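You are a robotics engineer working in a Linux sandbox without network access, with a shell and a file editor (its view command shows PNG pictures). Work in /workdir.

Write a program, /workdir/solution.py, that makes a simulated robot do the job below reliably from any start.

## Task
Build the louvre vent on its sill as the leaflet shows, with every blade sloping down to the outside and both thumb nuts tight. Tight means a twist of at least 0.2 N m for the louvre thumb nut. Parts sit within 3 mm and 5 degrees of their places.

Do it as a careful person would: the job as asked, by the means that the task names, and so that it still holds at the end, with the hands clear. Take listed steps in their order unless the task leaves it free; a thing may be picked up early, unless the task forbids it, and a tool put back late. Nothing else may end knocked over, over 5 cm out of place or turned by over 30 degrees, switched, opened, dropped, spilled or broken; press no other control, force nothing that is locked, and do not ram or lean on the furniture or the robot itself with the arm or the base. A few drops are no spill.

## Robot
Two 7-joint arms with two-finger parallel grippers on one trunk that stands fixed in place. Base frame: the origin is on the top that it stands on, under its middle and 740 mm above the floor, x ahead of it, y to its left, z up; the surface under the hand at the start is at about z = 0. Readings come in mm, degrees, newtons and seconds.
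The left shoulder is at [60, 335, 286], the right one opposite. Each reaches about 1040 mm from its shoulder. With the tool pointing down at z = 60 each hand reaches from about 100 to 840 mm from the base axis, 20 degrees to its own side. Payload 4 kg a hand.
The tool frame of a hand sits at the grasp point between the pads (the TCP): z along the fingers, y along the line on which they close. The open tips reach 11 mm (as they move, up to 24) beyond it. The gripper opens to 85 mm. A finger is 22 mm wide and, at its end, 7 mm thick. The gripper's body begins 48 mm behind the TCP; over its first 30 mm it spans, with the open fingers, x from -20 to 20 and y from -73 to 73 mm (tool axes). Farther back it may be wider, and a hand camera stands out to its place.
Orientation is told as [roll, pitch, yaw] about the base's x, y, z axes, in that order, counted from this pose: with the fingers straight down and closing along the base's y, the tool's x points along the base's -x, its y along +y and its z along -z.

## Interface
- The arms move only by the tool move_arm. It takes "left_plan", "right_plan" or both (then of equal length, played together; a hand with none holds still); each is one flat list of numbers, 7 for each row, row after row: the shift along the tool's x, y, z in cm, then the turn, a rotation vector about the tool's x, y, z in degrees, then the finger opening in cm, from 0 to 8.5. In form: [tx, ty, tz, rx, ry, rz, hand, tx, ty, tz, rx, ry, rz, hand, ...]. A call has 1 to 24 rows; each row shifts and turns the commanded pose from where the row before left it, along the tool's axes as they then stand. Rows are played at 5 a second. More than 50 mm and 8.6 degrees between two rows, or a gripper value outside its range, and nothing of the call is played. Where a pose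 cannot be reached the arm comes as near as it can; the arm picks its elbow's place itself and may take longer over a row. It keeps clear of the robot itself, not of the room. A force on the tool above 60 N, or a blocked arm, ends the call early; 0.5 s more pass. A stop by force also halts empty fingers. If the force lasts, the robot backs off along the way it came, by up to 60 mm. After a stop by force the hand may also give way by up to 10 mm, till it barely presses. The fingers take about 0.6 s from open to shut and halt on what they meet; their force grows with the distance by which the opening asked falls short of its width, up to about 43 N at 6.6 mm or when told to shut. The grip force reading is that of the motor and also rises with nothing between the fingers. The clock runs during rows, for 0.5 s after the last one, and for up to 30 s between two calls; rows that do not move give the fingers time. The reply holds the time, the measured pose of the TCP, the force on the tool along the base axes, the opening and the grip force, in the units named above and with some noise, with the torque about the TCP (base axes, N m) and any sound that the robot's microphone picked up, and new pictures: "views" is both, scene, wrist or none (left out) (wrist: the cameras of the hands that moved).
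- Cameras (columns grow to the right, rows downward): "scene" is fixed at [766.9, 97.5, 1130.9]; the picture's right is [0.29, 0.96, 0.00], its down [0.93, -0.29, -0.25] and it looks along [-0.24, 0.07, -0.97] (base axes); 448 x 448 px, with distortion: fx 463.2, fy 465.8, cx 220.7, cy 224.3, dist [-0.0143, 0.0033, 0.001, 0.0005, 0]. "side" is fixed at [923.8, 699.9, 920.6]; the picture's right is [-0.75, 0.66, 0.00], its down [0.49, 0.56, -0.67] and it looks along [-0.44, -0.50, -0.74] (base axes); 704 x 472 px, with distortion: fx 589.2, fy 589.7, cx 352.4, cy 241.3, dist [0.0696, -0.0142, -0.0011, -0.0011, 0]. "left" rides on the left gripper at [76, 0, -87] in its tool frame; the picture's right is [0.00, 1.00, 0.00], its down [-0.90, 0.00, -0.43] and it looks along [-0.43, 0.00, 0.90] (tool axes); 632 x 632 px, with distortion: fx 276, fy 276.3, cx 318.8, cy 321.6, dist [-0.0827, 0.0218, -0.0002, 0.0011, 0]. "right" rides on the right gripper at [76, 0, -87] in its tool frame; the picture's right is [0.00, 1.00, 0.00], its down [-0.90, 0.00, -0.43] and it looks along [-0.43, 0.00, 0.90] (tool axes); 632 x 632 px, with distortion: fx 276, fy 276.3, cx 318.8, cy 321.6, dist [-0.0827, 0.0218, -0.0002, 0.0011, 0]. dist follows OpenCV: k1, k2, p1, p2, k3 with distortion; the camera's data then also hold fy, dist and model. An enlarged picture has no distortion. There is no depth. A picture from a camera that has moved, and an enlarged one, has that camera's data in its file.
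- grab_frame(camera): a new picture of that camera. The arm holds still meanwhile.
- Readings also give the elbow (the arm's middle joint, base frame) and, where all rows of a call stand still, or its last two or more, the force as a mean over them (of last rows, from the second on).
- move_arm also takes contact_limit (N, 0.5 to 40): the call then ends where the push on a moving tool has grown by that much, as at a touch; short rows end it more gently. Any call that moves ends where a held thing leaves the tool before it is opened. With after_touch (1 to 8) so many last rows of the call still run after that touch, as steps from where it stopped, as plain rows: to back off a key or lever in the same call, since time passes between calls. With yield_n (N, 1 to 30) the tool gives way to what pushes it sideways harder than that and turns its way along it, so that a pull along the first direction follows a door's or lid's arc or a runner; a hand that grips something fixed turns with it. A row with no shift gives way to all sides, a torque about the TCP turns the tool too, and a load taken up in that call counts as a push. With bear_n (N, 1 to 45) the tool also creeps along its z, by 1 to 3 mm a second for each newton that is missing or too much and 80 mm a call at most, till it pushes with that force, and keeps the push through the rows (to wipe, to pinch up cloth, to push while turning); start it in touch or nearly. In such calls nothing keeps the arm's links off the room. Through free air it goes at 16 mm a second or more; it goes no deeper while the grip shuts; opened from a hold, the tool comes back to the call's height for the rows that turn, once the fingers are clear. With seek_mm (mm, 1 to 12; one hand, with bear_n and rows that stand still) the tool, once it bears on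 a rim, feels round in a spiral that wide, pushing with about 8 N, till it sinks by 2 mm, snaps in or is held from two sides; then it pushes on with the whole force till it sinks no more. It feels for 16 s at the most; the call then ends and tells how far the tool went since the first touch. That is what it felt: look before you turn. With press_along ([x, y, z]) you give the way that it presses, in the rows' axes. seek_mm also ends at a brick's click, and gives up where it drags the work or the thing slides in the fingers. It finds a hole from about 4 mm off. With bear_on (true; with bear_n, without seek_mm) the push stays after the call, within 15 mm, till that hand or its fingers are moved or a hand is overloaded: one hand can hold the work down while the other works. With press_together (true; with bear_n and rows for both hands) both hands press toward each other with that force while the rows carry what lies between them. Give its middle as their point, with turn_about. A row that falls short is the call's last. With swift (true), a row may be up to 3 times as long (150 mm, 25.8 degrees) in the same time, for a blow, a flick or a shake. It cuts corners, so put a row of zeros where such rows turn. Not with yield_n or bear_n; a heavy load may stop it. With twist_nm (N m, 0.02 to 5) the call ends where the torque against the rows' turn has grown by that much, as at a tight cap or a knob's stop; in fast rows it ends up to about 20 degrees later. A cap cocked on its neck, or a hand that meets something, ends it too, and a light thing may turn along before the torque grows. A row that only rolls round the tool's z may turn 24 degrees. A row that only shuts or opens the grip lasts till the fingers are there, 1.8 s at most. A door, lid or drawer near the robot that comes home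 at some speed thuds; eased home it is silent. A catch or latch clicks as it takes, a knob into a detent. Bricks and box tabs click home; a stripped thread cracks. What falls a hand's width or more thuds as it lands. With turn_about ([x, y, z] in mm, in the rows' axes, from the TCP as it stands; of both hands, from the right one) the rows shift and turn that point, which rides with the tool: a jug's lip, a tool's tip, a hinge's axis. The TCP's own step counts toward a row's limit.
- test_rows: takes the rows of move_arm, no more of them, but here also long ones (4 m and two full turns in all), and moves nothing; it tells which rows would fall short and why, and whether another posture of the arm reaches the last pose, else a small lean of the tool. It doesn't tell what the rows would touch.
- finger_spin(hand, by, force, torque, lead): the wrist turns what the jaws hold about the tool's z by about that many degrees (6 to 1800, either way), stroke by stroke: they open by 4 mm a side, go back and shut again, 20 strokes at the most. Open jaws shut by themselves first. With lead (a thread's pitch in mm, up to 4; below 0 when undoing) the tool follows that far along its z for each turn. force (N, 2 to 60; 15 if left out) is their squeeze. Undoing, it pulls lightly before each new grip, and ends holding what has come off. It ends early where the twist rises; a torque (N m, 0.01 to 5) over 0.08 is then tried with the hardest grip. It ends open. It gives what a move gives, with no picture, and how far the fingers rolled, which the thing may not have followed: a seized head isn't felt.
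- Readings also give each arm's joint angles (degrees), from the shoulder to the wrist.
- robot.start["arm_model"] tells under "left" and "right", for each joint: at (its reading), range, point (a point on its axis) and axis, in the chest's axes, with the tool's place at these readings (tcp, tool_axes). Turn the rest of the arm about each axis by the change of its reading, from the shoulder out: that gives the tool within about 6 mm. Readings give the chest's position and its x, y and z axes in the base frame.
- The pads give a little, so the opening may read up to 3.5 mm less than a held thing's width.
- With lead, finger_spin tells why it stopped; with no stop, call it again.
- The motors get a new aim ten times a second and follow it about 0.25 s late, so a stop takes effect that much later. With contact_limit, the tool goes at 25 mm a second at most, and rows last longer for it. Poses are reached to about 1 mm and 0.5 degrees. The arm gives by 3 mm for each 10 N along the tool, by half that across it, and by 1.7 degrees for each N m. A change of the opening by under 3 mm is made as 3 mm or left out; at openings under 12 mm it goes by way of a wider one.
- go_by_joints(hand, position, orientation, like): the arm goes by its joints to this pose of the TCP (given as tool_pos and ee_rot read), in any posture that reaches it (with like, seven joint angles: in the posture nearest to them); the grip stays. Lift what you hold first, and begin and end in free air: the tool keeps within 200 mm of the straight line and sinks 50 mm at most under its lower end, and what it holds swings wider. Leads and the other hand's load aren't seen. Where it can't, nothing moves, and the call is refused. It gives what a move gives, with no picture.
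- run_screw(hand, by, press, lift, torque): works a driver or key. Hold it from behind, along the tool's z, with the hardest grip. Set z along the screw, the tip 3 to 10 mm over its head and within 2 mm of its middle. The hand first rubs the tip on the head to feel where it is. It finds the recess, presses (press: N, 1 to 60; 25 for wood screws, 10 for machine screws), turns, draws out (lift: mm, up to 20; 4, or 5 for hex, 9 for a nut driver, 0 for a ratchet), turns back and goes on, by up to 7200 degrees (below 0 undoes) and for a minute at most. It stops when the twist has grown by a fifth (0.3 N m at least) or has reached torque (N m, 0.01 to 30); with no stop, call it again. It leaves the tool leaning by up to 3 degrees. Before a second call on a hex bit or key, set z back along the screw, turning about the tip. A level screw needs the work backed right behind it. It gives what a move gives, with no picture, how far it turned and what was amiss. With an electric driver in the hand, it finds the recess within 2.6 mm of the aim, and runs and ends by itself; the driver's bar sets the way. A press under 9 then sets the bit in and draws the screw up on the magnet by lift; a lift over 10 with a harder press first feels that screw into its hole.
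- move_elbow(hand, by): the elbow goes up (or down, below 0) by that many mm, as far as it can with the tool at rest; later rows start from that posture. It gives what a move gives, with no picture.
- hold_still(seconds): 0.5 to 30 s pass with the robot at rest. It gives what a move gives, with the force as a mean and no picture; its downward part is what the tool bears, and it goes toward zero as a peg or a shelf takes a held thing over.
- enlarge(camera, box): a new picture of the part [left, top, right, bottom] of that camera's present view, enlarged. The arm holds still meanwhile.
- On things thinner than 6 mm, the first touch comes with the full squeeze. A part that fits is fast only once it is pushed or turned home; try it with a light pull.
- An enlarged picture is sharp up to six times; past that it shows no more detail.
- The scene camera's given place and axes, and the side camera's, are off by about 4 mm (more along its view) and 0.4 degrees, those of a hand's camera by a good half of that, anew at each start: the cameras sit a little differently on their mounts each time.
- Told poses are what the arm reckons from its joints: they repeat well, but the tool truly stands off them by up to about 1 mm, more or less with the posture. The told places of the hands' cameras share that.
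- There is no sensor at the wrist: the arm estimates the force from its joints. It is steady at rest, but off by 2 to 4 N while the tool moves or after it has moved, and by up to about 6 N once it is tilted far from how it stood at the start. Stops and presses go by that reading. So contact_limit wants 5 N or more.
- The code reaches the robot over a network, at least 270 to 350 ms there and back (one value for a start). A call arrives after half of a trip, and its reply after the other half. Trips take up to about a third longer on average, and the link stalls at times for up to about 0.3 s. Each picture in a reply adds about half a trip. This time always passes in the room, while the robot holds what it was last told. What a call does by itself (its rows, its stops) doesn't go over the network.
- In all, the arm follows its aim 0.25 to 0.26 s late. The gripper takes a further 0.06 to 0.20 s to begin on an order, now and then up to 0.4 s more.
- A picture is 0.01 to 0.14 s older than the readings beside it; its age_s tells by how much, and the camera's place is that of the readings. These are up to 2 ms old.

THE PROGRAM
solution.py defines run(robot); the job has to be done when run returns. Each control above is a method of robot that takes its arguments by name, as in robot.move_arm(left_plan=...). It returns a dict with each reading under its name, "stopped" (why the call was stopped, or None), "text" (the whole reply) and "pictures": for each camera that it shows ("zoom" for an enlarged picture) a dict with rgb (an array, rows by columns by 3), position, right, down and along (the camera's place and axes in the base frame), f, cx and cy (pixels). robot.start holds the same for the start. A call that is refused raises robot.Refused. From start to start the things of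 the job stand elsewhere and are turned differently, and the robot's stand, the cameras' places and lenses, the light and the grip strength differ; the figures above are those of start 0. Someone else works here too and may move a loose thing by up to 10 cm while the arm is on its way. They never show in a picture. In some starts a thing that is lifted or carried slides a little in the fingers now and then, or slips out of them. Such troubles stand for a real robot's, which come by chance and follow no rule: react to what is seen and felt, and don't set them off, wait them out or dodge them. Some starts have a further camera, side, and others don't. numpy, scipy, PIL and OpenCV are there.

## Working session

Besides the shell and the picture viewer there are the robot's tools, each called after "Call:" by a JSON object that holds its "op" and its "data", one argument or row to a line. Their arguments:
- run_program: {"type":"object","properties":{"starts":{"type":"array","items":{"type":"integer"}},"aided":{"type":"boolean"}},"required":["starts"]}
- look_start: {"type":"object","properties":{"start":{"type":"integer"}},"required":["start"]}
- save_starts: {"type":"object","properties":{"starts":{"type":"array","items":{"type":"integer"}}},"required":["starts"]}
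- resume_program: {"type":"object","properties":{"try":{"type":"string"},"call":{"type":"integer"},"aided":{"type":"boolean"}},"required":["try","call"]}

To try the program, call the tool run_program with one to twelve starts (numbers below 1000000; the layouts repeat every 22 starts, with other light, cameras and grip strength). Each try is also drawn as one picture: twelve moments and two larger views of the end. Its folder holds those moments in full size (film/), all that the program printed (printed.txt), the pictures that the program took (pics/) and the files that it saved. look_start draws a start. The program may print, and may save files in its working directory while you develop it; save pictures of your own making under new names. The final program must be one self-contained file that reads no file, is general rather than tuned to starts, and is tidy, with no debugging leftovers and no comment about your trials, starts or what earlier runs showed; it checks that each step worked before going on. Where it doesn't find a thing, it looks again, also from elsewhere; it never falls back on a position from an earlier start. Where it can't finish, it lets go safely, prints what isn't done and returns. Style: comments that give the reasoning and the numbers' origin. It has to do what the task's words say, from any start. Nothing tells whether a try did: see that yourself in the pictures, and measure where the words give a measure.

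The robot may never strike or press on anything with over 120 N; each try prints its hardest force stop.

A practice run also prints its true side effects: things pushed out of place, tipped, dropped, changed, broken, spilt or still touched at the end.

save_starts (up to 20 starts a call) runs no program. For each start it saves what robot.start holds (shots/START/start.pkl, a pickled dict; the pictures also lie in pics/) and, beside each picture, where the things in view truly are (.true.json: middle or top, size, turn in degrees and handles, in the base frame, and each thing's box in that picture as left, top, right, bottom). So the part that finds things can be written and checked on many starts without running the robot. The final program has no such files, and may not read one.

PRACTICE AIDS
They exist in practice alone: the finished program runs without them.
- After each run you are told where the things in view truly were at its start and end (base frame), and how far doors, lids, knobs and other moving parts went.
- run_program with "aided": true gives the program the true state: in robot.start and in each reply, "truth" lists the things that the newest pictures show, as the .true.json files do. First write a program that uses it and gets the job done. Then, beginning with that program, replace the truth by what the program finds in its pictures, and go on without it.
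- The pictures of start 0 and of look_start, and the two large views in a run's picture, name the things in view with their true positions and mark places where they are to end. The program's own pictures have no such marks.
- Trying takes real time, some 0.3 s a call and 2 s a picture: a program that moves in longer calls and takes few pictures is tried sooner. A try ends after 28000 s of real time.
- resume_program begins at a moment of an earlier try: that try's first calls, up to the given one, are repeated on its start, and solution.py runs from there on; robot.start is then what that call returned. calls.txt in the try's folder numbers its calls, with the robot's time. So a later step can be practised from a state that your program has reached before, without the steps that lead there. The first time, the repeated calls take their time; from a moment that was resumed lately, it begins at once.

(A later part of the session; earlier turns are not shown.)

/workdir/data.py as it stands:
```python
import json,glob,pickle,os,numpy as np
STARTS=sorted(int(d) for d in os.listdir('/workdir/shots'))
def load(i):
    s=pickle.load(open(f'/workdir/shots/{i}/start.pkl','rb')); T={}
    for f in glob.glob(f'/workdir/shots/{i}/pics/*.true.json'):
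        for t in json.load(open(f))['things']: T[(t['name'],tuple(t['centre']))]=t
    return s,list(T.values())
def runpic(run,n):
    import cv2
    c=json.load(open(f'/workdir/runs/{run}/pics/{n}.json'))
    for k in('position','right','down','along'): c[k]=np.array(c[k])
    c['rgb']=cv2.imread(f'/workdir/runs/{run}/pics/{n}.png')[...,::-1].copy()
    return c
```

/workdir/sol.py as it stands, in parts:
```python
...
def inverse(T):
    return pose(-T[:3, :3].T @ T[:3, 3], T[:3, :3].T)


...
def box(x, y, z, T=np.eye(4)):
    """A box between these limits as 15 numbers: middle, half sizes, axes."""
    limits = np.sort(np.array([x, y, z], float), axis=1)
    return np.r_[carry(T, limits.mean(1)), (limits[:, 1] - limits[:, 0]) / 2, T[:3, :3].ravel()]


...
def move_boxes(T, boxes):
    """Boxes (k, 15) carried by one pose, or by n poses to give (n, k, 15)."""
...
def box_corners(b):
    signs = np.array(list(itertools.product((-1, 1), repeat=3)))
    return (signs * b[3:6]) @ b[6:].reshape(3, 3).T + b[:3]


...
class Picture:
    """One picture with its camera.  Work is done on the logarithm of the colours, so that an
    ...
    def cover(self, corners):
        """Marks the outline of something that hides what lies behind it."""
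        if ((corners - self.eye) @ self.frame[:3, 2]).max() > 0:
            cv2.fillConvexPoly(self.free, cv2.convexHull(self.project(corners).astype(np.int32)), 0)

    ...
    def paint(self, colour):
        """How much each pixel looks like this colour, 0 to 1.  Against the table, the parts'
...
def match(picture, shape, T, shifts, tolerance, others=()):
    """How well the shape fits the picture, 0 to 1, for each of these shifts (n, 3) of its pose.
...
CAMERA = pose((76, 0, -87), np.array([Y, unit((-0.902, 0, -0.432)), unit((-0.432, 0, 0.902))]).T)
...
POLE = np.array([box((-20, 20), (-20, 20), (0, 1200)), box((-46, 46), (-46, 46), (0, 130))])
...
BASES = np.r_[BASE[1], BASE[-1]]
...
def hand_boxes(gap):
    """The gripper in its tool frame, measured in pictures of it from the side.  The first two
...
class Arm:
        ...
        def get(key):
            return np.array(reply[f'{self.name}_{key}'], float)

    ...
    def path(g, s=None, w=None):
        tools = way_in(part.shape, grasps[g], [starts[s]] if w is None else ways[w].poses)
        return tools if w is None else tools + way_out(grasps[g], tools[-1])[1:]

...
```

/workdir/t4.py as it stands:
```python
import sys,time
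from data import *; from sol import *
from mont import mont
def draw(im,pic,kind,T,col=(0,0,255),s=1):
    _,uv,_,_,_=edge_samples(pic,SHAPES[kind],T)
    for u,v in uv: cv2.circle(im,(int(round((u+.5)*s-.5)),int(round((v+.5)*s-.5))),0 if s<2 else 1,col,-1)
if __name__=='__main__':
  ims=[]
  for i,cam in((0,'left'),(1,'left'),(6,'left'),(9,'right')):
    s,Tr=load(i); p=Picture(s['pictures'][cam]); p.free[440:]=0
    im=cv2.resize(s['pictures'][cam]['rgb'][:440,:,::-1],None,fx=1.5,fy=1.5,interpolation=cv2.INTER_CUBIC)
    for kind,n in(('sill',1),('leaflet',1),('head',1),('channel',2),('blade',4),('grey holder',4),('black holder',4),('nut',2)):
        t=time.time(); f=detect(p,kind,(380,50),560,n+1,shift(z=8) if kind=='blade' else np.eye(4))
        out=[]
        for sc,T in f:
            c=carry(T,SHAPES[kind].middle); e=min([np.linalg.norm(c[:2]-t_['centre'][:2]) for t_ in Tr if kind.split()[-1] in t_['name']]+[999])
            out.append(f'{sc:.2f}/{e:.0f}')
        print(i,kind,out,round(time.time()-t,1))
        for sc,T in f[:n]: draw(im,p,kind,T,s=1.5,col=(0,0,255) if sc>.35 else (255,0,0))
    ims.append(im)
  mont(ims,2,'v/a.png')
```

View /workdir/runs/019_start201/film.png

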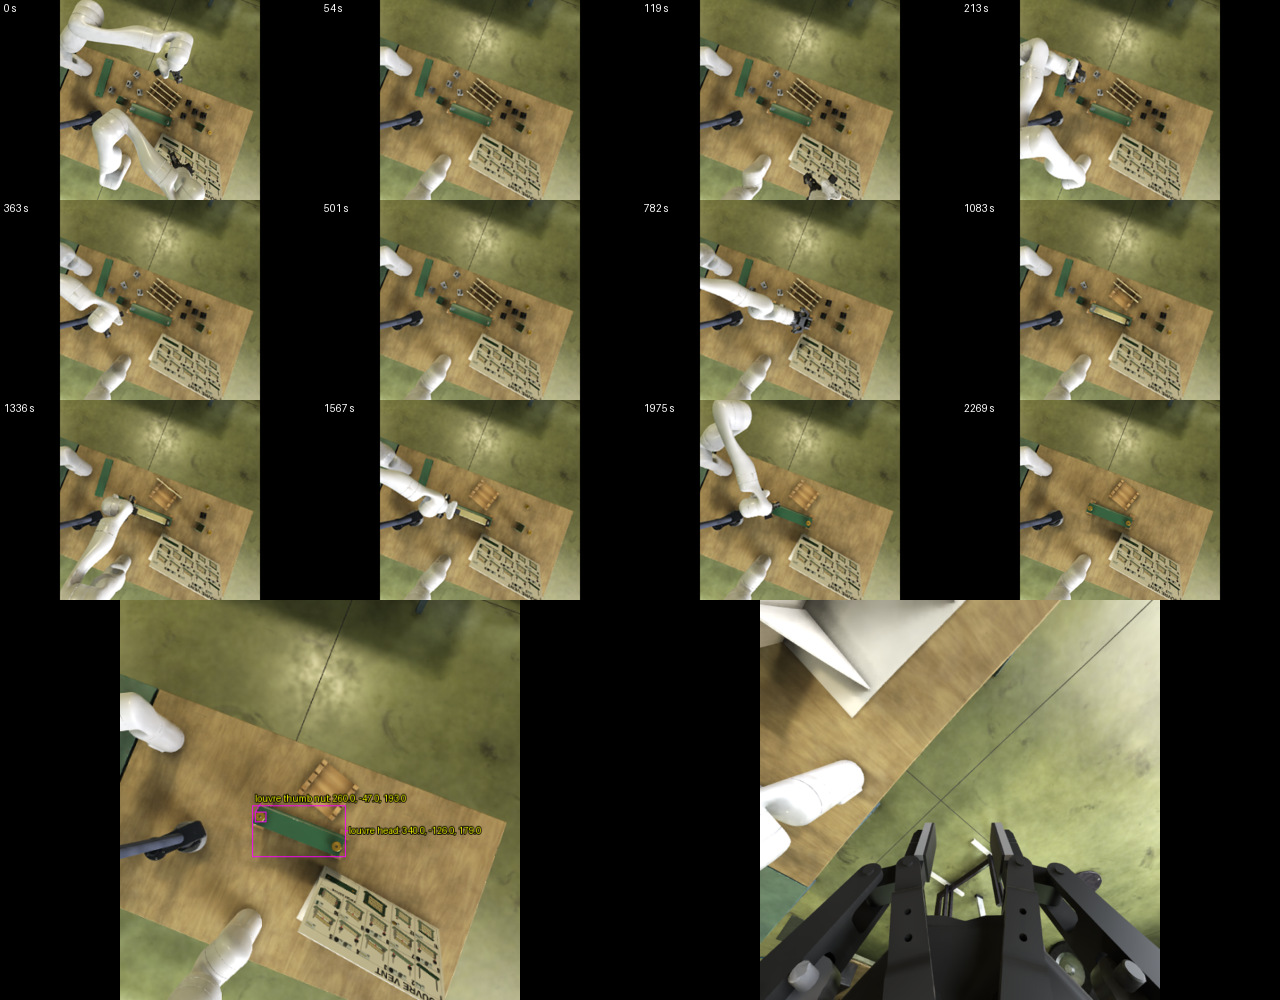

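```bash
cd /workdir && ls -l --time-style=full-iso runs/019_start201/state_03* runs/019_start220/state_03* runs/019_start2*/film.png | cut -c24-; python3 - <<'EOF'
import re,collections
t0=0; tot=collections.Counter(); cnt=collections.Counter()
for l in open('runs/019_start201/printed.txt'):
    m=re.match(r'#(\d+) (\d+)s (\w+) (\w+) (\{.*?\})',l)
    if m:
        k=m[3]+(m[5] if m[3]=='move_arm' else ''); t=int(m[2]); tot[k]+=t-t0; cnt[k]+=1; t0=t
    elif l.startswith('#'): cnt[l.split()[1]]+=1
    if l.startswith('==='): print(l.strip(),t0)
for k in cnt: print(k,cnt[k],tot[k])
EOF
grep -v "go_by_joints\|grab_frame\|enlarge\|move_arm.*contact_limit': 14" runs/019_start201/printed.txt | cut -c1-200 | sed -n 1,140p
```

```text
t 1101030 1970-01-01 00:00:00.000000000 +0000 runs/019_start201/film.png
t 1059701 1970-01-01 00:00:00.000000000 +0000 runs/019_start220/film.png
t   20757 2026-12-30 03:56:31.228019795 +0000 runs/019_start220/state_038.pkl
=== fitted 0 at call 40 154
=== fitted 0 at call 56 254
=== fitted 0 at call 61 270
=== fitted 0 at call 117 488
=== fitted 0 at call 135 572
=== fitted 1 at call 157 652
=== fitted 1 at call 176 730
=== fitted 2 at call 196 808
=== fitted 3 at call 216 877
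=== fitted 4 at call 237 945
=== fitted 5 at call 255 1003
=== fitted 6 at call 277 1073
=== fitted 7 at call 299 1152
=== fitted 8 at call 317 1205
=== fitted 9 at call 339 1276
=== fitted 10 at call 360 1339
=== fitted 11 at call 378 1391
=== fitted 11 at call 398 1463
=== fitted 11 at call 398 1463
=== fitted 12 at call 417 1521
=== fitted 13 at call 434 1580
=== fitted 14 at call 453 1643
=== fitted 15 at call 471 1702
=== fitted 16 at call 488 1755
=== fitted 17 at call 505 1813
=== fitted 17 at call 519 2017
=== fitted 17 at call 532 2214
move_arm{'contact_limit': 15} 2 4
go_by_joints 152 884
grab_frame 110 0
move_arm{'contact_limit': 14} 139 792
move_arm{} 45 70
enlarge 44 0
move_arm{'contact_limit': 8} 33 109
move_arm{'contact_limit': 20} 8 35
move_arm{'contact_limit': 10} 2 10
move_arm{'bear_n': 5} 2 8
finger_spin 7 357
#1 2s move_arm left {'contact_limit': 15} [542.5, 30.3, 329.9] [0.0, 0.0, 0.0] F [0.6, -0.6, 0.5] M [-0.04, 0.07, -0.21] gap 85.3 0.1 
#2 4s move_arm right {'contact_limit': 15} [373.8, -394.1, 330.4] [0.0, 0.1, -0.2] F [0.4, -0.5, -0.6] M [0.01, 0.01, -0.06] gap 85.3 0.0 
    calibration left [0.87, 0.54] [ 339.71 -126.28    0.     -0.     -0.    135.  ] [-0.61 -1.57 -0.2   0.16 -0.11 -0.05]
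    calibration right [0.91, 0.56] [ 339.95 -127.88    0.57   -0.     -0.    134.92] [-1.84 -0.4  -4.24 -0.11  0.21  0.15]
    leaflet 1.61 0.61 [ 489.73 -431.71   -0.      0.     -0.    125.84]
    rack [0.6, 0.12]
    channel [0.67, 0.63, 0.11]
    head [0.72, 0.25]
    grey holder [0.55, 0.54, 0.51, 0.48, 0.08]
    black holder [0.7, 0.67, 0.62, 0.61, 0.35]
    nut [0.71, 0.67, 0.18]
    locate blade 0.46 0.94 [-1.03  0.59 -0.   -0.   -0.    0.23]
    locate blade 0.54 0.9 [-0.    0.59 -0.   -0.    0.    0.17]
    locate blade 0.62 0.94 [-0.37  0.74 -0.   -0.    0.    0.18]
    locate blade 0.68 0.9 [-0.57  0.78 -0.   -0.    0.    0.12]
    locate channel 0.65 0.89 [-0.09  0.18 -0.    0.   -0.   -0.61]
    locate channel 0.59 0.94 [ 0.12 -0.02  0.    0.    0.    1.89]
    locate head 0.7 0.94 [-0.39 -0.07 -0.    0.    0.    0.14]
    locate grey holder 0.52 0.9 [ 0.37  0.09 -0.    0.    0.    1.05]
    locate grey holder 0.52 0.93 [ 0.53  0.34 -0.   -0.    0.   -2.44]
    locate grey holder 0.43 0.7 [ 0.64  0.2   0.    0.    0.   -0.17]
    locate grey holder 0.45 0.89 [-0.08  0.09  0.   -0.    0.   -1.44]
    locate black holder 0.66 0.96 [ 0.03  0.56  0.    0.   -0.    0.06]
    locate black holder 0.61 0.81 [-0.16 -0.31 -0.   -0.   -0.    1.19]
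    locate black holder 0.58 0.77 [ 0.19  0.01 -0.    0.   -0.    0.59]
    locate black holder 0.62 0.83 [ 0.4  -0.03 -0.    0.    0.    0.41]
    locate nut 0.62 0.89 [-0.46  0.01  0.    0.    0.   -0.  ]
    locate nut 0.5 0.96 [ 0.45  0.62  0.   -0.   -0.    0.  ]
=== fitted 0 at call 40
    PLAN ('grey holder', 1, 0) grey holder False right 0.69 lean 20.0 20.0 [293.68 113.3   20.  ]
    locate grey holder 0.65 0.99 [-0.31 -0.6   0.    0.   -0.   -0.67]
    locate grey holder 0.6 0.98 [0.17 0.18 0.   0.   0.   0.5 ]
#46 202s move_arm right {} [286.5, 119.8, 33.7] [0.0, 19.9, 138.3] F [0.6, -1.7, -0.6] M [0.17, 0.05, 0.24] gap 40.1 34.8 
    held grey holder 0.52 0.99 [ 0.9  -0.44 -2.31 -0.03 -0.08 -0.01]
#53 242s move_arm right {'contact_limit': 8} [270.3, 180.0, 33.6] [-0.1, 19.9, -0.1] F [1.9, 0.2, 1.5] M [-0.04, -0.03, 0.13] gap 40.1 34.7 stopped in row 18 (right hand): the force on the tool change
    at seat [ 0.18  0.33  1.98 -0.07 -0.18 -0.07]
#54 244s move_arm right {} [270.3, 180.0, 33.5] [-0.1, 19.9, -0.1] F [1.8, 0.3, 1.1] M [-0.06, -0.04, 0.13] gap 56.4 0.1 
=== fitted 0 at call 56
    PLAN ('grey holder', 1, 0) grey holder True right 0.6 lean 40.0 40.0 [260. 180.  20.]
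    locate grey holder 0.61 0.98 [-0.37  0.57  0.   -0.    0.   -0.29]
    watch grey holder [259.63 180.6   20.  ] 0.06
setback: a grey holder is not where it was
=== fitted 0 at call 61
    hunt grey holder [(0.57, array([258., 120.,  20.])), (0.22, array([494.,   2.,  20.])), (0.31, array([253., 119.,  16.])), (0.16, array([ 48., -72.,  16.])), (0.33, array([255., 121.,  16.])), (0.
    identify grey holder [0.49, 0.17, 0.17, 0.3, 0.37, 0.42] [263.13 120.39   0.     0.     0.     2.03]
    locate grey holder 0.49 0.52 [ 0.57 -0.03  0.   -0.    0.   -0.76]
    identify grey holder [0.08, 0.06, 0.06, 0.06, 0.07, 0.08] [ 27.42 -44.46   0.     0.     0.   114.48]
    identify grey holder [0.06, 0.04, 0.1, 0.06, 0.09, 0.07] [475.67  25.37  21.    89.73 -53.33  89.73]
    hunt grey holder [(0.55, array([259., 120.,  20.])), (0.37, array([-150., -648.,   20.])), (0.37, array([ 21., 335.,  16.])), (0.27, array([254., 120.,  16.])), (0.41, array([ 21., 335.,  16.])), 
    identify grey holder [0.61, 0.2, 0.17, 0.38, 0.4, 0.48] [264.5  118.79   0.     0.     0.     2.03]
    locate grey holder 0.61 0.84 [-0.19  0.2   0.   -0.    0.   -0.85]
=== fitted 0 at call 117
    PLAN ('grey holder', 1, 0) grey holder False left 0.57 lean 0.0 0.0 [363.19 151.23  20.  ]
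    locate grey holder 0.51 0.97 [ 0.75  0.35  0.   -0.   -0.   -0.04]
    locate grey holder 0.52 0.99 [-0.1  -0.27  0.    0.   -0.    0.67]
#126 528s move_arm left {} [361.0, 155.4, 34.7] [-0.3, -0.2, -63.1] F [-2.7, 1.2, 1.5] M [-0.28, -0.45, 0.21] gap 40.1 34.6 
    held grey holder 0.54 0.91 [ 1.27  0.52 -1.37 -0.14  0.14 -0.05]
#132 560s move_arm left {'contact_limit': 8} [366.2, 139.7, 34.7] [0.0, -0.1, 179.6] F [-0.8, 0.5, 1.5] M [-0.17, 0.0, 0.1] gap 40.1 34.6 stopped in row 18 (left hand): the force on the tool changed b
    at seat [ 1.59 -0.15  1.11 -0.14 -0.04 -0.35]
#133 561s move_arm left {} [366.2, 139.7, 34.6] [0.0, -0.1, 179.6] F [-0.7, 0.6, 1.2] M [-0.18, 0.01, 0.09] gap 56.4 0.0 
=== fitted 0 at call 135
    PLAN ('grey holder', 1, 0) grey holder True right 0.33 lean 35.0 35.0 [360. 140.  20.]
    locate grey holder 0.56 0.96 [ 3.23 -1.07  0.   -0.    0.   -0.1 ]
    locate grey holder 0.62 0.69 [ 1.71 -0.17  0.   -0.   -0.   -2.04]
#144 603s move_arm right {} [362.3, 138.1, 32.3] [0.2, -35.0, -2.7] F [-0.8, -3.3, -1.2] M [0.36, -0.06, 0.54] gap 40.5 34.8 
    frame 0.94 [-1.41 -0.2   0.46  0.05  0.02 -0.04]
    held grey holder 0.5 1.0 [ 0.79 -0.67 -2.9   0.04  0.13 -0.51]
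#151 631s move_arm right {'contact_limit': 8} [265.5, -55.2, 198.9] [0.1, -35.2, 134.6] F [-1.2, 2.5, 0.4] M [0.01, -0.07, 0.36] gap 40.5 34.7 
#152 638s move_arm right {'contact_limit': 20} [265.4, -55.0, 56.3] [0.0, -35.1, 134.7] F [0.5, 4.5, 1.9] M [-0.16, 0.01, 0.44] gap 40.5 34.6 
#153 640s move_arm right {'contact_limit': 8} [265.2, -55.0, 52.1] [0.1, -35.1, 134.6] F [-0.1, 4.4, 1.1] M [-0.19, -0.06, 0.38] gap 40.5 34.5 stopped in row 5 (right hand): the force on the tool chan
    at seat [-0.63  0.63  0.93 -0.3   0.01  0.14]
#154 642s move_arm right {} [265.2, -55.0, 52.0] [0.1, -35.1, 134.6] F [1.5, 0.3, 0.9] M [-0.12, -0.06, 0.41] gap 56.4 0.0 
    frame 0.96 [-1.36  0.58  0.    0.01 -0.03 -0.03]
    seated grey holder 0.62 0.95 [-1.17  0.28  0.64 -0.03  0.14  0.88]
=== fitted 1 at call 157
    PLAN ('black holder', -1, 0) black holder False left 0.58 lean 30.0 30.0 [ 611.53 -225.33   20.  ]
    locate black holder 0.68 0.91 [ 2.43 -0.92 -0.    0.   -0.    0.04]
    locate black holder 0.7 0.91 [0.45 0.46 0.   0.   0.   0.55]
#166 684s move_arm left {} [609.2, -222.7, 32.9] [0.3, 30.2, 135.5] F [-1.0, 1.5, 1.4] M [-0.26, 0.0, 0.0] gap 40.1 35.0 
    held black holder 0.54 0.99 [ 0.28  0.58 -0.73 -0.08 -0.28  0.4 ]
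#173 718s move_arm left {'contact_limit': 8} [362.2, 141.2, 33.2] [0.4, 30.3, 45.6] F [0.2, 3.7, 0.9] M [-0.44, -0.1, 0.09] gap 40.1 34.8 stopped in row 18 (left hand): the force on the tool changed b
    at seat [0.89 1.02 0.88 0.21 0.03 0.01]
#174 720s move_arm left {} [362.2, 141.1, 33.1] [0.4, 30.3, 45.6] F [0.2, 3.3, 0.3] M [-0.43, -0.09, 0.07] gap 56.4 0.1 
=== fitted 1 at call 176
    PLAN ('black holder', -1, 0) black holder True left 0.62 lean 40.0 40.0 [360. 140.  20.]
    locate black holder 0.78 0.99 [ 0.55 -0.47 -0.    0.   -0.   -0.34]
    locate black holder 0.73 0.98 [-0.75  0.18  0.   -0.   -0.    0.32]
#183 757s move_arm left {} [363.3, 142.3, 31.4] [0.3, -39.9, -135.5] F [-0.7, 1.6, 1.0] M [-0.2, -0.02, 0.08] gap 40.1 34.6 
    frame 0.89 [ 1.1  -0.5  -0.16 -0.01  0.02  0.05]
    held black holder 0.62 0.99 [-0.41  0.55 -0.38  0.01  2.36 -0.13]
#190 788s move_arm left {'contact_limit': 8} [411.6, -199.3, 198.2] [0.0, -42.4, -45.0] F [-2.5, 3.5, 1.7] M [-0.22, 0.08, 0.0] gap 40.1 35.0 
#191 794s move_arm left {'contact_limit': 20} [412.3, -199.1, 55.9] [0.0, -42.6, -45.0] F [-1.4, 1.1, 2.8] M [-0.22, 0.16, 0.13] gap 40.1 34.6 
#192 796s move_arm left {'contact_limit': 8} [412.4, -198.9, 51.3] [0.1, -42.6, -45.0] F [-2.1, 3.1, 6.9] M [-0.12, 0.19, -0.02] gap 40.1 34.1 
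    at seat [ 0.43 -0.95  0.53  0.03  0.22  0.15]
#193 798s move_arm left {} [412.5, -198.8, 51.2] [0.1, -42.5, -45.0] F [-1.1, 2.2, 3.3] M [-0.23, 0.19, -0.01] gap 56.4 0.1 
    frame 0.89 [ 1.17 -0.74 -0.23  0.03  0.02  0.04]
    seated black holder 0.69 0.97 [ 0.04 -0.31  0.05 -0.01 -0.17 -0.05]
=== fitted 2 at call 196
    PLAN ('blade', 0, 0) blade True left 0.65 lean 0.0 35.0 [425.74 -65.65  30.5 ]
    locate blade 0.88 1.0 [ 0.63  0.01  0.   -0.   -0.   -0.02]
    locate blade 0.85 0.99 [-0.03  0.5  -0.   -0.    0.    0.03]
#203 832s move_arm left {} [425.4, -65.9, 57.7] [-0.2, 0.1, 117.4] F [-0.4, 1.2, 0.5] M [-0.17, -0.11, 0.14] gap 4.4 40.4 
    frame 0.8 [-0.21 -0.25 -0.61  0.07  0.    0.12]
    held blade 0 1.0 [-0.32  0.58 -1.53 -0.02  0.01 -0.1 ]
#211 863s move_arm left {'contact_limit': 8} [330.3, -136.7, 69.2] [35.1, 0.0, -45.3] F [-0.3, -0.5, -1.4] M [-0.13, -0.21, 0.15] gap 4.4 40.6 
#212 865s move_arm left {'contact_limit': 8} [330.7, -137.0, 66.2] [35.0, 0.1, -45.1] F [-0.9, 1.3, 5.7] M [-0.08, -0.15, 0.2] gap 4.4 40.4 
    at seat [ 0.2   0.88  1.69  0.08 -0.01 -0.11]
#213 867s move_arm left {} [330.5, -137.0, 66.1] [35.1, 0.1, -45.1] F [0.0, 0.2, -0.6] M [-0.17, 0.08, 0.25] gap 20.7 0.0 
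    frame 0.83 [ 0.06 -0.04 -0.43  0.05 -0.01  0.04]
    seated blade 0.77 0.98 [-0.59  0.2  -0.01  0.41  0.6   0.21]
=== fitted 3 at call 216
    PLAN ('grey holder', 1, 1) grey holder True right 0.32 lean 35.0 35.0 [335.28  37.05  20.  ]
    locate grey holder 0.61 0.9 [-1.35  1.74  0.    0.    0.   -0.65]
    locate grey holder 0.56 0.97 [ 0.17 -0.14  0.   -0.    0.   -0.29]
#225 907s move_arm right {} [338.5, 33.0, 32.5] [0.4, 35.0, -20.8] F [-0.1, 2.5, 1.0] M [-0.24, -0.34, 0.45] gap 40.1 35.4 
    frame 1.0 [-1.01  0.98  0.63  0.06  0.03 -0.06]
    held grey holder 0.61 0.99 [ 1.12 -0.28 -1.67  0.27  0.07 -0.29]
#231 928s move_arm right {'contact_limit': 8} [266.6, -55.8, 199.3] [0.2, 34.7, -45.5] F [2.3, 0.4, 0.6] M [-0.13, -0.01, 0.54] gap 40.1 35.1 
#232 933s move_arm right {'contact_limit': 20} [266.7, -56.0, 96.1] [-0.3, 34.7, -45.9] F [3.6, 1.4, 0.5] M [-0.13, 0.08, 0.5] gap 40.1 34.8 
#233 936s move_arm right {'contact_limit': 8} [266.6, -56.6, 92.2] [0.3, 35.0, -45.4] F [3.4, 0.5, 0.4] M [-0.01, 0.11, 0.5] gap 40.1 34.1 stopped in row 5 (right hand): the force on the tool changed 
    at seat [-0.76  0.42  0.97 -0.25 -0.1  -0.09]
#234 937s move_arm right {} [266.6, -56.6, 92.1] [-0.3, 34.8, -45.7] F [3.5, 0.7, 0.1] M [-0.08, 0.19, 0.48] gap 56.4 0.1 
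    frame 0.95 [-1.07  1.3   0.29  0.03  0.04 -0.05]
    seated grey holder 0.62 0.97 [-0.84  0.4   1.95 -0.02 -0.54 -0.51]
=== fitted 4 at call 237
    PLAN ('black holder', -1, 1) black holder True right 0.27 lean 40.0 40.0 [ 597.2  -155.94   20.  ]
    locate black holder 0.57 0.87 [-0.18  1.35 -0.   -0.   -0.   -0.01]
    locate black holder 0.74 0.94 [-0.21 -0.11  0.   -0.   -0.   -0.37]
#243 964s move_arm right {} [606.6, -168.8, 32.4] [-0.3, 39.8, -44.7] F [3.4, 1.8, -0.1] M [-0.26, 0.07, 0.64] gap 40.1 34.9 
    frame 0.97 [-1.12  1.22 -0.28  0.01  0.03  0.04]
    held black holder 0.57 0.99 [ 0.82 -0.4  -1.13 -0.08  0.07  0.07]
#249 986s move_arm right {'contact_limit': 8} [426.1, -215.4, 196.4] [0.1, 40.0, -44.6] F [2.4, 2.2, -0.5] M [-0.11, -0.1, 0.55] gap 40.1 35.4 
#250 991s move_arm right {'contact_limit': 20} [425.6, -215.3, 95.3] [0.1, 40.0, -44.6] F [2.9, 1.6, 0.1] M [-0.24, -0.11, 0.55] gap 40.1 34.8 
#251 994s move_arm right {'contact_limit': 8} [425.9, -215.4, 91.9] [0.1, 39.9, -44.6] F [2.1, 1.4, 1.3] M [-0.27, -0.18, 0.56] gap 40.1 34.7 stopped in row 5 (right hand): the force on the tool chang
    at seat [ 0.07 -0.06  1.39 -0.11 -0.    0.23]
#252 995s move_arm right {} [425.9, -215.4, 91.9] [0.1, 39.9, -44.6] F [2.1, 1.6, 0.7] M [-0.24, -0.2, 0.56] gap 56.4 0.0 
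    frame 0.95 [-1.24  1.16 -0.35  0.    0.06  0.03]
    seated black holder 0.67 0.93 [ 0.43  0.46 -0.15  0.43 -0.51 -0.39]
=== fitted 5 at call 255
    PLAN ('blade', 0, 1) blade True left 0.65 lean 0.0 35.0 [456.87 -49.57  30.5 ]ls: cannot access 'runs/019_start201/state_03*': No such file or directory
```

```bash
cd /workdir && grep -v "^#" runs/019_start220/printed.txt | cut -c1-330 | sed -n '1,24p;58,120p'
```

```text
    calibration left [0.88, 0.58] [350.36 170.91  -0.08   0.    -0.    89.97] [-3.03  2.41  0.65 -0.04  0.2   0.14]
    calibration right [0.77, 0.44] [350.5  170.66  -0.26   0.    -0.    89.95] [-1.23  2.32  0.89 -0.17  0.43  0.11]
    leaflet 1.84 0.63 [266.7  -48.89   0.     0.    -0.    89.37]
    rack []
    channel [0.6, 0.6, 0.1]
    head [0.69, 0.08]
    grey holder [0.58, 0.57, 0.56, 0.55, 0.25]
    black holder [0.7, 0.68, 0.65, 0.65, 0.22]
    nut [0.7, 0.57, 0.21]
    locate channel 0.62 0.89 [-0.46 -0.6   0.   -0.    0.    2.11]
    locate channel 0.65 0.95 [-1.83  1.32 -0.   -0.   -0.   -0.09]
    locate head 0.68 0.93 [-0.19 -0.39  0.   -0.   -0.   -0.06]
    locate grey holder 0.51 0.91 [-0.28 -0.01  0.    0.   -0.   -3.66]
    locate grey holder 0.55 0.95 [0.08 0.31 0.   0.   0.   0.36]
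    locate grey holder 0.52 0.92 [ 0.12  0.15 -0.    0.    0.    1.17]
    locate grey holder 0.53 0.86 [ 0.32 -0.07 -0.    0.    0.    1.8 ]
    locate black holder 0.66 0.94 [ 0.55 -0.19 -0.    0.    0.   -0.2 ]
    locate black holder 0.66 0.95 [-0.15  0.08 -0.   -0.    0.    0.08]
    locate black holder 0.67 0.95 [-0.39  0.05 -0.    0.    0.    0.21]
    locate black holder 0.62 0.95 [-0.07 -0.12 -0.   -0.    0.    0.88]
    locate nut 0.65 0.89 [-0.5   0.43 -0.   -0.   -0.   -0.  ]
    locate nut 0.58 0.87 [ 0.36  0.05  0.   -0.    0.   -0.  ]
=== fitted 0 at call 38
    PLAN ('grey holder', 1, 0) grey holder True left 0.39 lean 40.0 40.0 [545.07 349.54  20.  ]
    hunt black holder [(0.65, array([569.,  -7.,  20.])), (0.19, array([-218.,  627.,   20.])), (0.43, array([570.,  -7.,  16.])), (0.27, array([-209.,  635.,   16.])), (0.37, array([568., -12.,  16.])), (0.2, array([-209.,  627.,   16.])), (0.4, array([568.,  -8.,  20.])), (0.37, array([-230.,  650.,   20.])), (0.45, array([569
    identify black holder [0.57, 0.22, 0.19, 0.32, 0.34, 0.46] [567.62 -13.38   0.     0.     0.    81.82]
    locate black holder 0.57 0.56 [ 0.5  -0.19  0.    0.    0.   -0.53]
    identify black holder [0.02, 0.04, 0.03, 0.03, 0.03, 0.02] [-263.7   663.67   21.      0.     90.      0.  ]
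    identify black holder [0.03, 0.04, 0.03, 0.02, 0.02, 0.02] [-248.19  644.37   21.     -0.19   90.      0.19]
    identify black holder [0.04, 0.04, 0.03, 0.02, 0.04, 0.03] [-206.2   449.97   20.      0.   -127.28 -127.28]
=== fitted 1 at call 236
    PLAN ('black holder', -1, 0) black holder True left 0.4 lean 40.0 40.0 [ 546.47 -103.28   20.  ]
    locate black holder 0.74 0.99 [ 1.28 -0.9   0.   -0.    0.    0.06]
    locate black holder 0.79 0.97 [ 0.2  -0.38  0.    0.   -0.    0.02]
    frame 0.93 [ 0.89 -0.38 -0.12  0.07  0.01  0.06]
    held black holder 0.58 0.99 [ 1.38  0.59  0.43 -0.02 -0.99 -0.01]
    at seat [-0.21 -0.23  0.99  0.08 -0.12 -0.03]
    frame 0.96 [ 0.99 -0.43  0.01  0.04 -0.01  0.08]
    seated black holder 0.66 0.95 [-0.04  0.3   0.66  0.13 -0.16  0.17]
=== fitted 2 at call 257
setback: no blade is to be found
=== fitted 2 at call 257
    hunt black holder [(0.65, array([569.,  -8.,  20.])), (0.36, array([569., -12.,  16.])), (0.33, array([568., -12.,  16.])), (0.42, array([568.,  -8.,  20.])), (0.46, array([569.,  -8.,  20.])), (0.54, array([569.,  -7.,  20.]))]
    identify black holder [0.59, 0.22, 0.18, 0.29, 0.34, 0.41] [567.81 -12.02   0.     0.     0.    81.82]
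    locate black holder 0.59 0.47 [ 0.55  0.48  0.   -0.   -0.   -0.49]
    hunt black holder [(0.66, array([569.,  -7.,  20.])), (0.15, array([-4., 56., 20.])), (0.43, array([569.,  -7.,  16.])), (0.14, array([-9., 53., 16.])), (0.37, array([568., -10.,  16.])), (0.15, array([-4., 55., 16.])), (0.41, array([568.,  -9.,  20.])), (0.17, array([-8., 47., 20.])), (0.46, array([569.,  -7.,  20.])), (0.5
    identify black holder [0.62, 0.22, 0.21, 0.32, 0.36, 0.48] [568.22 -13.38   0.     0.     0.    81.82]
    locate black holder 0.62 0.64 [-0.02  0.14  0.    0.    0.   -0.48]
=== fitted 2 at call 301
setback: no blade is to be found
=== fitted 2 at call 301
=== fitted 2 at call 301
setback: no blade is to be found
=== fitted 2 at call 301
=== fitted 2 at call 301
setback: no blade is to be found
=== fitted 2 at call 301
=== fitted 2 at call 301
setback: no blade is to be found
=== fitted 2 at call 301
=== fitted 2 at call 301
setback: no blade is to be found
=== fitted 2 at call 301
=== fitted 2 at call 301
setback: no blade is to be found
=== fitted 2 at call 301
Stopped: too many tries.
Not done: blade 1, grey holder 2, black holder 2, blade 2, grey holder 3, black holder 3, blade 3, grey holder 4, black holder 4, blade 4, channel, channel, head, nut, nut, tightening the nuts.
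..........................................................................................................................................................................................................................................................................................................................................
[64] setback: the hand met something over the black holder: stopped in row 2 (left hand): the force on the tool changed by as much as w
[114] setback: go_by_joints was refused: it found no way there; nothing moved
[166] setback: go_by_joints was refused: it found no way there; nothing moved
[257] setback: no blade is to be found
[301] setback: no blade is to be found
[301] setback: no blade is to be found
[301] setback: no blade is to be found
[301] setback: no blade is to be found
[301] setback: no blade is to be found
[301] setback: no blade is to be found
[301] Stopped: too many tries.
[303] Not done: blade 1, grey holder 2, black holder 2, blade 2, grey holder 3, black holder 3, blade 3, grey holder 4, black holder 4,  wall 782 cpu 114
```

```bash
cd /workdir && sed -n '/=== fitted 11 at call 378/,$p' runs/019_start201/printed.txt | grep -v "grab_frame\|enlarge" | sed -e 's/ M \[[^]]*\]//' -e "s/'contact_limit'/cl/" | cut -c1-210 | grep -v "go_by_joints.*gap \(85\|56\|43\|61\|68\)" | head -120
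```

```text
=== fitted 11 at call 378
    PLAN ('blade', 0, 3) blade True left 0.69 lean 0.0 35.0 [519.67 -18.31  30.5 ]
#380 1404s go_by_joints left {'dq': 1} [490.1, 495.9, 351.4] [-1.3, 0.9, -121.8] F [-1.9, 1.8, 0.8] gap 20.7 0.0 
#381 1410s go_by_joints left {'dq': 1} [519.6, -18.1, 282.1] [-0.3, 0.1, -62.7] F [-0.7, 0.7, 0.2] gap 20.7 0.1 
    locate blade 0.85 1.0 [ 1.19  0.64  0.   -0.    0.   -0.13]
#383 1419s move_arm left {cl: 14} [519.7, -18.2, 112.5] [0.3, 0.1, -62.8] F [-2.4, 0.2, 0.8] gap 20.7 0.1 
    locate blade 0.77 0.99 [ 0.39 -0.36  0.    0.    0.    0.06]
#385 1422s move_arm left {cl: 14} [518.8, -18.0, 57.3] [-0.1, -0.2, -62.8] F [-2.4, 1.1, 1.2] gap 20.7 0.1 
#386 1424s move_arm left {} [518.8, -18.0, 57.6] [-0.1, -0.2, -62.8] F [-2.7, 1.1, 3.1] gap 4.4 40.3 
#387 1433s move_arm left {cl: 14} [518.1, -17.4, 282.5] [0.0, -0.2, -62.8] F [-1.4, 0.9, 1.4] gap 4.4 40.5 
blade: go_by_joints was refused: it found no way there; nothing moved
blade: go_by_joints was refused: it found no way there; nothing moved
#390 1436s go_by_joints left {'dq': 2} [519.9, -17.8, 282.1] [-0.1, -0.2, -62.8] F [-1.4, 0.6, 0.3] gap 4.4 40.4 
    held blade 0 0.93 [ 0.02  0.59 -1.13 -0.02  0.39 -0.06]
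#394 1446s move_arm left {cl: 14} [518.4, -17.9, 81.6] [0.0, -0.2, -62.8] F [-1.9, 2.6, 0.1] gap 4.4 40.5 
#395 1451s move_arm left {cl: 8} [518.2, -17.6, 57.9] [0.0, -0.2, -62.8] F [-3.5, 1.8, 4.2] gap 4.4 40.5 
    at seat [ 0.62  0.03  1.51 -0.02 -0.19  0.1 ]
#396 1453s move_arm left {} [517.8, -17.2, 57.8] [-0.1, -0.2, -62.8] F [-2.1, 0.7, 1.4] gap 20.7 0.1 
#397 1455s move_arm left {cl: 14} [517.6, -17.0, 88.2] [-0.1, -0.2, -62.8] F [-2.5, -0.2, 1.6] gap 20.7 0.0 
#398 1463s move_arm left {cl: 14} [517.5, -17.3, 258.6] [0.0, -0.2, -62.8] F [-2.4, 0.5, 1.0] gap 20.7 0.1 
setback: the blade did not get to its place
=== fitted 11 at call 398
=== fitted 11 at call 398
    PLAN ('blade', 0, 3) blade True left 0.69 lean 0.0 35.0 [518.7  -17.03  30.5 ]
#399 1473s go_by_joints left {'dq': 2} [518.8, -16.8, 282.2] [0.0, -0.1, 117.2] F [-1.9, -0.3, 1.3] gap 20.7 0.0 
    locate blade 0.86 1.0 [ 1.55  0.66  0.   -0.   -0.    0.01]
#401 1482s move_arm left {cl: 14} [517.9, -17.8, 113.5] [0.0, -0.1, 117.1] F [-3.2, -0.5, 2.5] gap 20.7 0.1 
    locate blade 0.84 0.99 [-0.01  0.46  0.    0.   -0.   -0.05]
#403 1485s move_arm left {cl: 14} [517.8, -17.1, 56.8] [0.0, -0.2, 117.2] F [-2.9, 0.6, 0.9] gap 20.7 0.0 
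#404 1487s move_arm left {} [517.7, -17.1, 57.2] [-0.3, 0.3, 117.1] F [-2.9, 0.4, 1.3] gap 4.4 41.0 
#405 1496s move_arm left {cl: 14} [517.7, -15.6, 282.4] [-0.1, 0.0, 117.2] F [-1.2, 0.4, 1.0] gap 4.4 40.7 
#406 1501s go_by_joints left {'dq': 1} [425.0, -81.0, 366.2] [8.7, -15.1, 34.4] F [-1.2, 0.6, 0.4] gap 4.4 40.6 
#407 1505s go_by_joints left {'dq': 2} [330.6, -136.8, 274.4] [34.8, 0.1, -45.0] F [-0.7, -0.6, -0.5] gap 4.4 40.4 
    frame 0.85 [ 0.18 -0.16 -0.26  0.1  -0.03 -0.05]
    held blade 0 1.0 [-0.6   0.59 -1.52 -0.02 -0.01 -0.07]
#411 1509s move_arm left {cl: 14} [330.7, -135.9, 224.8] [34.9, 0.1, -45.0] F [-0.9, 0.8, 0.6] gap 4.4 40.5 
#412 1512s move_arm left {cl: 8} [331.2, -136.0, 190.3] [34.8, 0.1, -45.5] F [-1.1, -0.2, -1.0] gap 4.4 40.3 
#413 1514s move_arm left {cl: 8} [330.4, -136.5, 185.3] [35.2, 0.2, -45.1] F [-2.3, -2.8, 5.2] gap 4.4 40.0 
    at seat [-0.28  0.3   0.3   0.32  0.13 -0.04]
#414 1516s move_arm left {} [330.3, -136.4, 185.2] [35.3, 0.2, -45.1] F [-1.8, -1.9, 0.5] gap 20.7 0.0 
#415 1518s move_arm left {cl: 14} [317.5, -148.6, 209.6] [35.2, 0.2, -45.1] F [0.5, -1.9, -1.2] gap 20.7 0.0 
#416 1521s move_arm left {cl: 14} [317.7, -148.4, 266.2] [35.2, 0.2, -45.1] F [-1.2, 1.3, 0.5] gap 20.7 0.1 
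    frame 0.84 [ 0.04 -0.2  -0.42  0.08 -0.02 -0.04]
    seated blade 0.48 0.99 [ 0.21  0.04  0.01  0.4   0.21 -0.15]
=== fitted 12 at call 417
    PLAN ('channel', 1, 0) channel True left 0.33 lean 0.0 0.0 [219.03  23.23  80.  ]
#418 1531s go_by_joints left {'dq': 1} [217.0, 25.5, 385.0] [-0.1, 0.1, 131.5] F [-0.7, 1.2, 1.3] gap 20.7 0.0 
    locate channel 0.73 0.92 [-0.49  0.32 -0.    0.    0.    0.73]
#420 1540s move_arm left {cl: 14} [216.9, 24.8, 207.3] [-0.2, 0.0, 132.5] F [-2.7, 0.9, 1.6] gap 60.9 0.1 
    locate channel 0.75 0.96 [ 0.14 -1.08 -0.    0.   -0.   -0.1 ]
#422 1544s move_arm left {cl: 14} [216.8, 24.4, 152.3] [0.3, 0.1, 132.4] F [-0.9, 0.2, 0.7] gap 60.9 0.1 
#423 1545s move_arm left {} [217.1, 24.4, 152.6] [0.3, 0.2, 132.5] F [-0.8, 0.0, 1.2] gap 45.2 32.8 
#424 1555s move_arm left {cl: 14} [218.5, 24.8, 385.6] [0.3, 0.1, 132.5] F [-1.0, 0.1, -0.7] gap 45.2 32.6 
#425 1556s go_by_joints left {'dq': 4} [236.6, -23.7, 385.0] [0.0, 0.0, 134.9] F [-0.6, -0.9, -2.2] gap 45.2 32.1 
    frame 0.93 [ 0.18 -0.43 -0.51 -0.08 -0.01 -0.01]
    held channel 0.57 0.79 [-1.09  0.25 -1.14  0.14  0.42  0.12]
#428 1567s move_arm left {cl: 14} [238.7, -24.6, 173.0] [0.2, -0.6, 135.1] F [-1.9, 1.8, 4.4] gap 45.2 33.0 
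#429 1572s move_arm left {cl: 10} [262.6, -49.0, 172.9] [0.2, -0.5, 135.0] F [-6.6, 4.0, 6.7] gap 45.2 32.4 
#430 1573s move_arm left {cl: 8} [262.6, -49.0, 172.8] [0.2, -0.5, 135.0] F [-7.4, 5.7, 12.8] gap 45.2 32.4 
    at seat [-0.88 -0.23  1.92 -0.14  0.07 -0.08]
#431 1575s move_arm left {} [262.5, -48.9, 172.8] [0.2, -0.5, 135.0] F [-1.9, -1.3, 1.7] gap 61.2 0.1 
#432 1578s move_arm left {cl: 14} [262.7, -49.1, 202.2] [0.2, -0.4, 135.0] F [0.7, 0.5, -0.8] gap 61.2 0.0 
#433 1580s move_arm left {cl: 14} [262.7, -48.2, 251.7] [0.2, -0.4, 135.0] F [-0.6, 2.7, 0.1] gap 61.2 0.1 
    frame 0.84 [ 0.22  0.01 -0.77 -0.08 -0.   -0.03]
    seated channel 0.59 0.83 [ 1.22  0.7   0.96  0.12 -0.71 -0.26]
=== fitted 13 at call 434
    PLAN ('channel', -1, 0) channel True right 0.32 lean 0.0 0.0 [ 577.91 -307.85   80.  ]
    locate channel 0.62 0.87 [-0.06  0.79 -0.   -0.    0.   -1.66]
#439 1602s move_arm right {cl: 14} [579.5, -312.1, 208.0] [-0.1, 0.1, -56.3] F [-0.7, -0.6, -0.3] gap 61.2 0.0 
    locate channel 0.75 0.92 [ 0.36 -0.24 -0.   -0.    0.    1.52]
#441 1606s move_arm right {cl: 14} [578.8, -311.3, 152.6] [0.1, -0.2, -55.3] F [-0.1, 0.0, -0.2] gap 61.2 0.0 
#442 1607s move_arm right {} [578.9, -311.2, 152.9] [0.1, -0.3, -54.7] F [0.3, 0.1, -0.4] gap 45.2 35.0 
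#443 1618s move_arm right {cl: 14} [577.7, -311.0, 385.7] [0.1, -0.2, -54.7] F [0.0, -0.7, -3.4] gap 45.2 34.0 
#444 1620s go_by_joints right {'dq': 2} [443.4, -230.6, 385.1] [0.1, 0.0, -45.1] F [1.0, -1.7, -1.2] gap 45.2 34.5 
    frame 0.94 [-0.69  1.13 -0.18 -0.03  0.02 -0.13]
    held channel 0.63 0.88 [-0.06 -0.46 -1.54 -0.2   0.12  0.02]
#447 1630s move_arm right {cl: 14} [442.3, -233.4, 172.4] [-0.3, -0.1, -45.1] F [-1.0, -0.7, -1.3] gap 45.2 34.4 
#448 1635s move_arm right {cl: 10} [417.6, -205.8, 172.5] [-0.3, -0.4, -45.1] F [2.3, -4.2, -0.7] gap 45.2 35.1 
#449 1637s move_arm right {cl: 8} [417.6, -205.7, 172.5] [-0.3, -0.3, -45.1] F [0.1, -2.0, 0.1] gap 45.2 34.4 stopped in row 3 (right hand): the force on the tool changed by as much as was asked; the commanded 
    at seat [ 1.4  -0.72  1.35  0.13  0.16  0.05]
#450 1638s move_arm right {} [417.0, -205.2, 172.3] [-0.3, -0.3, -45.1] F [0.0, -1.2, -0.1] gap 61.2 0.2 
#451 1640s move_arm right {cl: 14} [416.1, -204.1, 202.5] [-0.2, -0.3, -45.1] F [-0.6, -1.4, 0.0] gap 61.2 0.0 
#452 1643s move_arm right {cl: 14} [416.3, -204.8, 252.5] [-0.2, -0.3, -45.1] F [0.8, -0.1, -2.0] gap 61.2 0.1 
    frame 0.87 [-0.78  0.68 -1.42  0.07  0.04 -0.  ]
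    seated channel 0.58 0.93 [ 1.97 -0.02  0.54 -0.01  0.14  0.12]
=== fitted 14 at call 453
    PLAN ('head', 0, 0) head True right 0.57 lean 0.0 0.0 [154.75 224.7    6.  ]
    locate head 0.63 0.97 [ 0.79 -0.83 -0.    0.    0.   -0.1 ]
#456 1656s move_arm right {cl: 14} [143.0, 207.7, 78.7] [0.2, 0.2, 50.1] F [-1.0, -1.4, -0.6] gap 68.3 0.0 
    locate head 0.55 0.9 [-0.06 -0.1  -0.    0.   -0.   -0.04]
#458 1660s move_arm right {cl: 14} [142.9, 208.3, 23.5] [-0.3, 0.1, 50.1] F [-0.3, -1.7, -1.2] gap 68.3 0.1 
#459 1661s move_arm right {} [143.2, 208.0, 24.0] [-0.2, 0.1, 50.2] F [-0.7, -2.1, -1.2] gap 52.0 35.3 
#460 1671s move_arm right {cl: 14} [142.6, 208.6, 257.1] [-0.2, 0.1, 50.1] F [0.7, -1.4, -3.7] gap 52.0 34.8 
#461 1681s go_by_joints right {'dq': 0} [389.1, -26.4, 311.3] [-1.3, -3.0, -156.6] F [0.6, -1.5, -2.7] gap 52.0 35.1 
#462 1685s go_by_joints right {'dq': 2} [407.2, -88.4, 256.4] [0.1, 0.0, 134.9] F [0.5, 1.1, -2.9] gap 52.0 35.3 
    frame 0.83 [ 0.28 -0.42  0.76 -0.02  0.02 -0.13]
    held head 0.59 0.98 [-0.42 -0.53 -1.03  0.07  0.08 -0.15]
#465 1688s move_arm right {cl: 14} [406.8, -89.1, 235.5] [0.2, 0.0, 134.9] F [1.7, -1.3, -3.0] gap 52.0 34.4 
#466 1692s move_arm right {cl: 14} [354.0, -142.5, 225.5] [-0.2, 0.0, 134.6] F [-0.4, -1.1, -3.9] gap 52.0 34.6 
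#467 1697s move_arm right {cl: 8} [354.5, -142.6, 196.4] [-0.2, 0.1, 134.6] F [-0.6, -0.7, 2.5] gap 52.0 34.3 
    at seat [-0.44 -0.37 -0.43 -0.26  0.17 -0.08]
#468 1698s move_arm right {} [354.5, -142.6, 196.4] [-0.2, 0.1, 134.6] F [0.7, -0.1, -2.0] gap 68.3 0.1 
#469 1700s move_arm right {cl: 14} [354.3, -142.7, 225.5] [-0.2, 0.1, 134.6] F [-0.8, -1.4, -2.3] gap 68.3 0.1 
#470 1702s move_arm right {cl: 14} [354.2, -143.0, 250.2] [-0.2, 0.1, 134.6] F [0.3, -0.3, -3.0] gap 68.3 0.0 
    frame 0.83 [ 0.45  0.12 -0.13 -0.01 -0.06 -0.04]
    seated head 0.64 1.0 [-0.69 -0.59 -0.    0.16  0.25 -0.16]
=== fitted 15 at call 471
    PLAN ('nut', 1, 0) nut True right 1.0 lean 0.0 0.0 [ 644.03 -385.2     8.  ]
    locate nut 0.63 0.96 [-0.41 -0.76  0.   -0.   -0.    0.  ]
#474 1717s move_arm right {cl: 14} [644.9, -387.6, 83.6] [-0.2, -0.1, 30.0] F [-0.3, -0.7, -0.9] gap 42.5 0.0 
    locate nut 0.71 0.84 [ 0.45  0.37  0.   -0.    0.   -0.  ]
#476 1720s move_arm right {cl: 14} [643.1, -386.6, 27.9] [-0.2, -0.1, 30.0] F [0.1, -0.7, -1.2] gap 42.5 0.1 
#477 1722s move_arm right {} [643.3, -386.6, 28.4] [-0.2, -0.1, 30.0] F [0.1, -0.8, -1.1] gap 26.9 34.7 
#478 1732s move_arm right {cl: 14} [643.6, -387.1, 261.4] [-0.2, -0.1, 29.9] F [-0.3, -0.3, -2.8] gap 26.9 35.0 
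#479 1740s go_by_joints right {'dq': 0} [260.2, -47.6, 261.4] [-0.1, 0.0, -135.3] F [0.9, -1.0, -0.6] gap 26.9 34.9 
    frame 0.81 [-0.37  0.13  0.8   0.04  0.04 -0.01]
    held nut 0.57 0.95 [-0.7  -0.41 -1.09  0.02 -0.55  0.  ]
#482 1743s move_arm right {cl: 14} [261.4, -47.9, 229.9] [0.2, 0.6, -134.8] F [0.2, 0.1, -0.2] gap 26.9 35.9 
#483 1746s move_arm right {cl: 8} [260.5, -48.8, 218.8] [0.2, 0.6, -134.8] F [-0.4, -1.1, -0.7] gap 26.9 35.2 
#484 1750s move_arm right {'bear_n': 5} [260.5, -48.7, 218.4] [-0.1, 0.3, 105.0] F [-1.5, -0.8, 6.3] gap 26.9 35.2 
```

```bash
cd /workdir && ls runs/019_start220/pics | grep png | head -16 | tr '\n' ' '; cat mont.py; cat > t13.py <<'EOF'
import sys,glob,re
from data import *; from sol import *
from t5 import Fake
def survey_pictures(run,last=999):
    names=sorted(os.path.basename(f)[:-4] for f in glob.glob(f'runs/{run}/pics/*.png'))
    names=[n for n in names if 0<int(n[:3])<=last]
    wood={}; P=[]
    for n in names:
        cam=n[4:]
        if cam not in('left','right'): continue
        p=Picture(runpic(run,n),wood.get(cam)); wood.setdefault(cam,p.wood); p.name=n; p.cam=cam
        tool=p.told@inverse(CAMERA)
        for b in move_boxes(tool,hand_boxes(85)[:7]): p.cover(box_corners(b))
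        for b in np.r_[BASES,POLE[1:],[box((-20,20),(-20,20),(z,z+100)) for z in range(0,800,100)]]: p.cover(box_corners(b))
        P.append(p)
    return P
if __name__=='__main__':
    P=survey_pictures('019_start220',38)
    ims=[]
    for p in P[:4]:
        print(p.name,p.wood)
        ims+= [p.rgb[...,::-1].astype(np.uint8), np.dstack([p.paint('cream')*255]*3).astype(np.uint8)]
    im=np.vstack([np.hstack(ims[0::2]),np.hstack(ims[1::2])]); cv2.imwrite('v/a.png',cv2.resize(im,None,fx=0.58,fy=0.58,interpolation=cv2.INTER_AREA))
EOF
python3 t13.py
```

```text
000_left.png 000_right.png 000_scene.png 000_side.png 009_left.png 011_left.png 017_right.png 019_right.png 025_left.png 028_left.png 031_left.png 034_left.png 040_right.png 044_right.png 050_right.png 054_right.png import sys, cv2, numpy as np
def mont(paths, cols, out, size=None, labels=None):
    ims=[cv2.imread(p) if isinstance(p,str) else p for p in paths]
    if size: ims=[cv2.resize(i,(size,int(size*i.shape[0]/i.shape[1])),interpolation=cv2.INTER_AREA if i.shape[1]>size else cv2.INTER_CUBIC) for i in ims]
    h=max(i.shape[0] for i in ims); w=max(i.shape[1] for i in ims)
    rows=(len(ims)+cols-1)//cols
    M=np.zeros((rows*h,cols*w,3),np.uint8)
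    for k,i in enumerate(ims):
        r,c=divmod(k,cols); M[r*h:r*h+i.shape[0],c*w:c*w+i.shape[1]]=i
        if labels: cv2.putText(M,str(labels[k]),(c*w+4,r*h+16),0,0.55,(0,255,255),2)
    cv2.imwrite(out,M)
if __name__=='__main__':
    out=sys.argv[1]; cols=int(sys.argv[2]); size=int(sys.argv[3]); p=sys.argv[4:]
    mont(p,cols,out,size or None,[x.split('/')[-1][:-4] for x in p])
009_left [4.87 4.65 4.2 ]
011_left [4.93 4.71 4.25]
017_right [4.9  4.74 4.32]
019_right [4.95 4.79 4.37]
```

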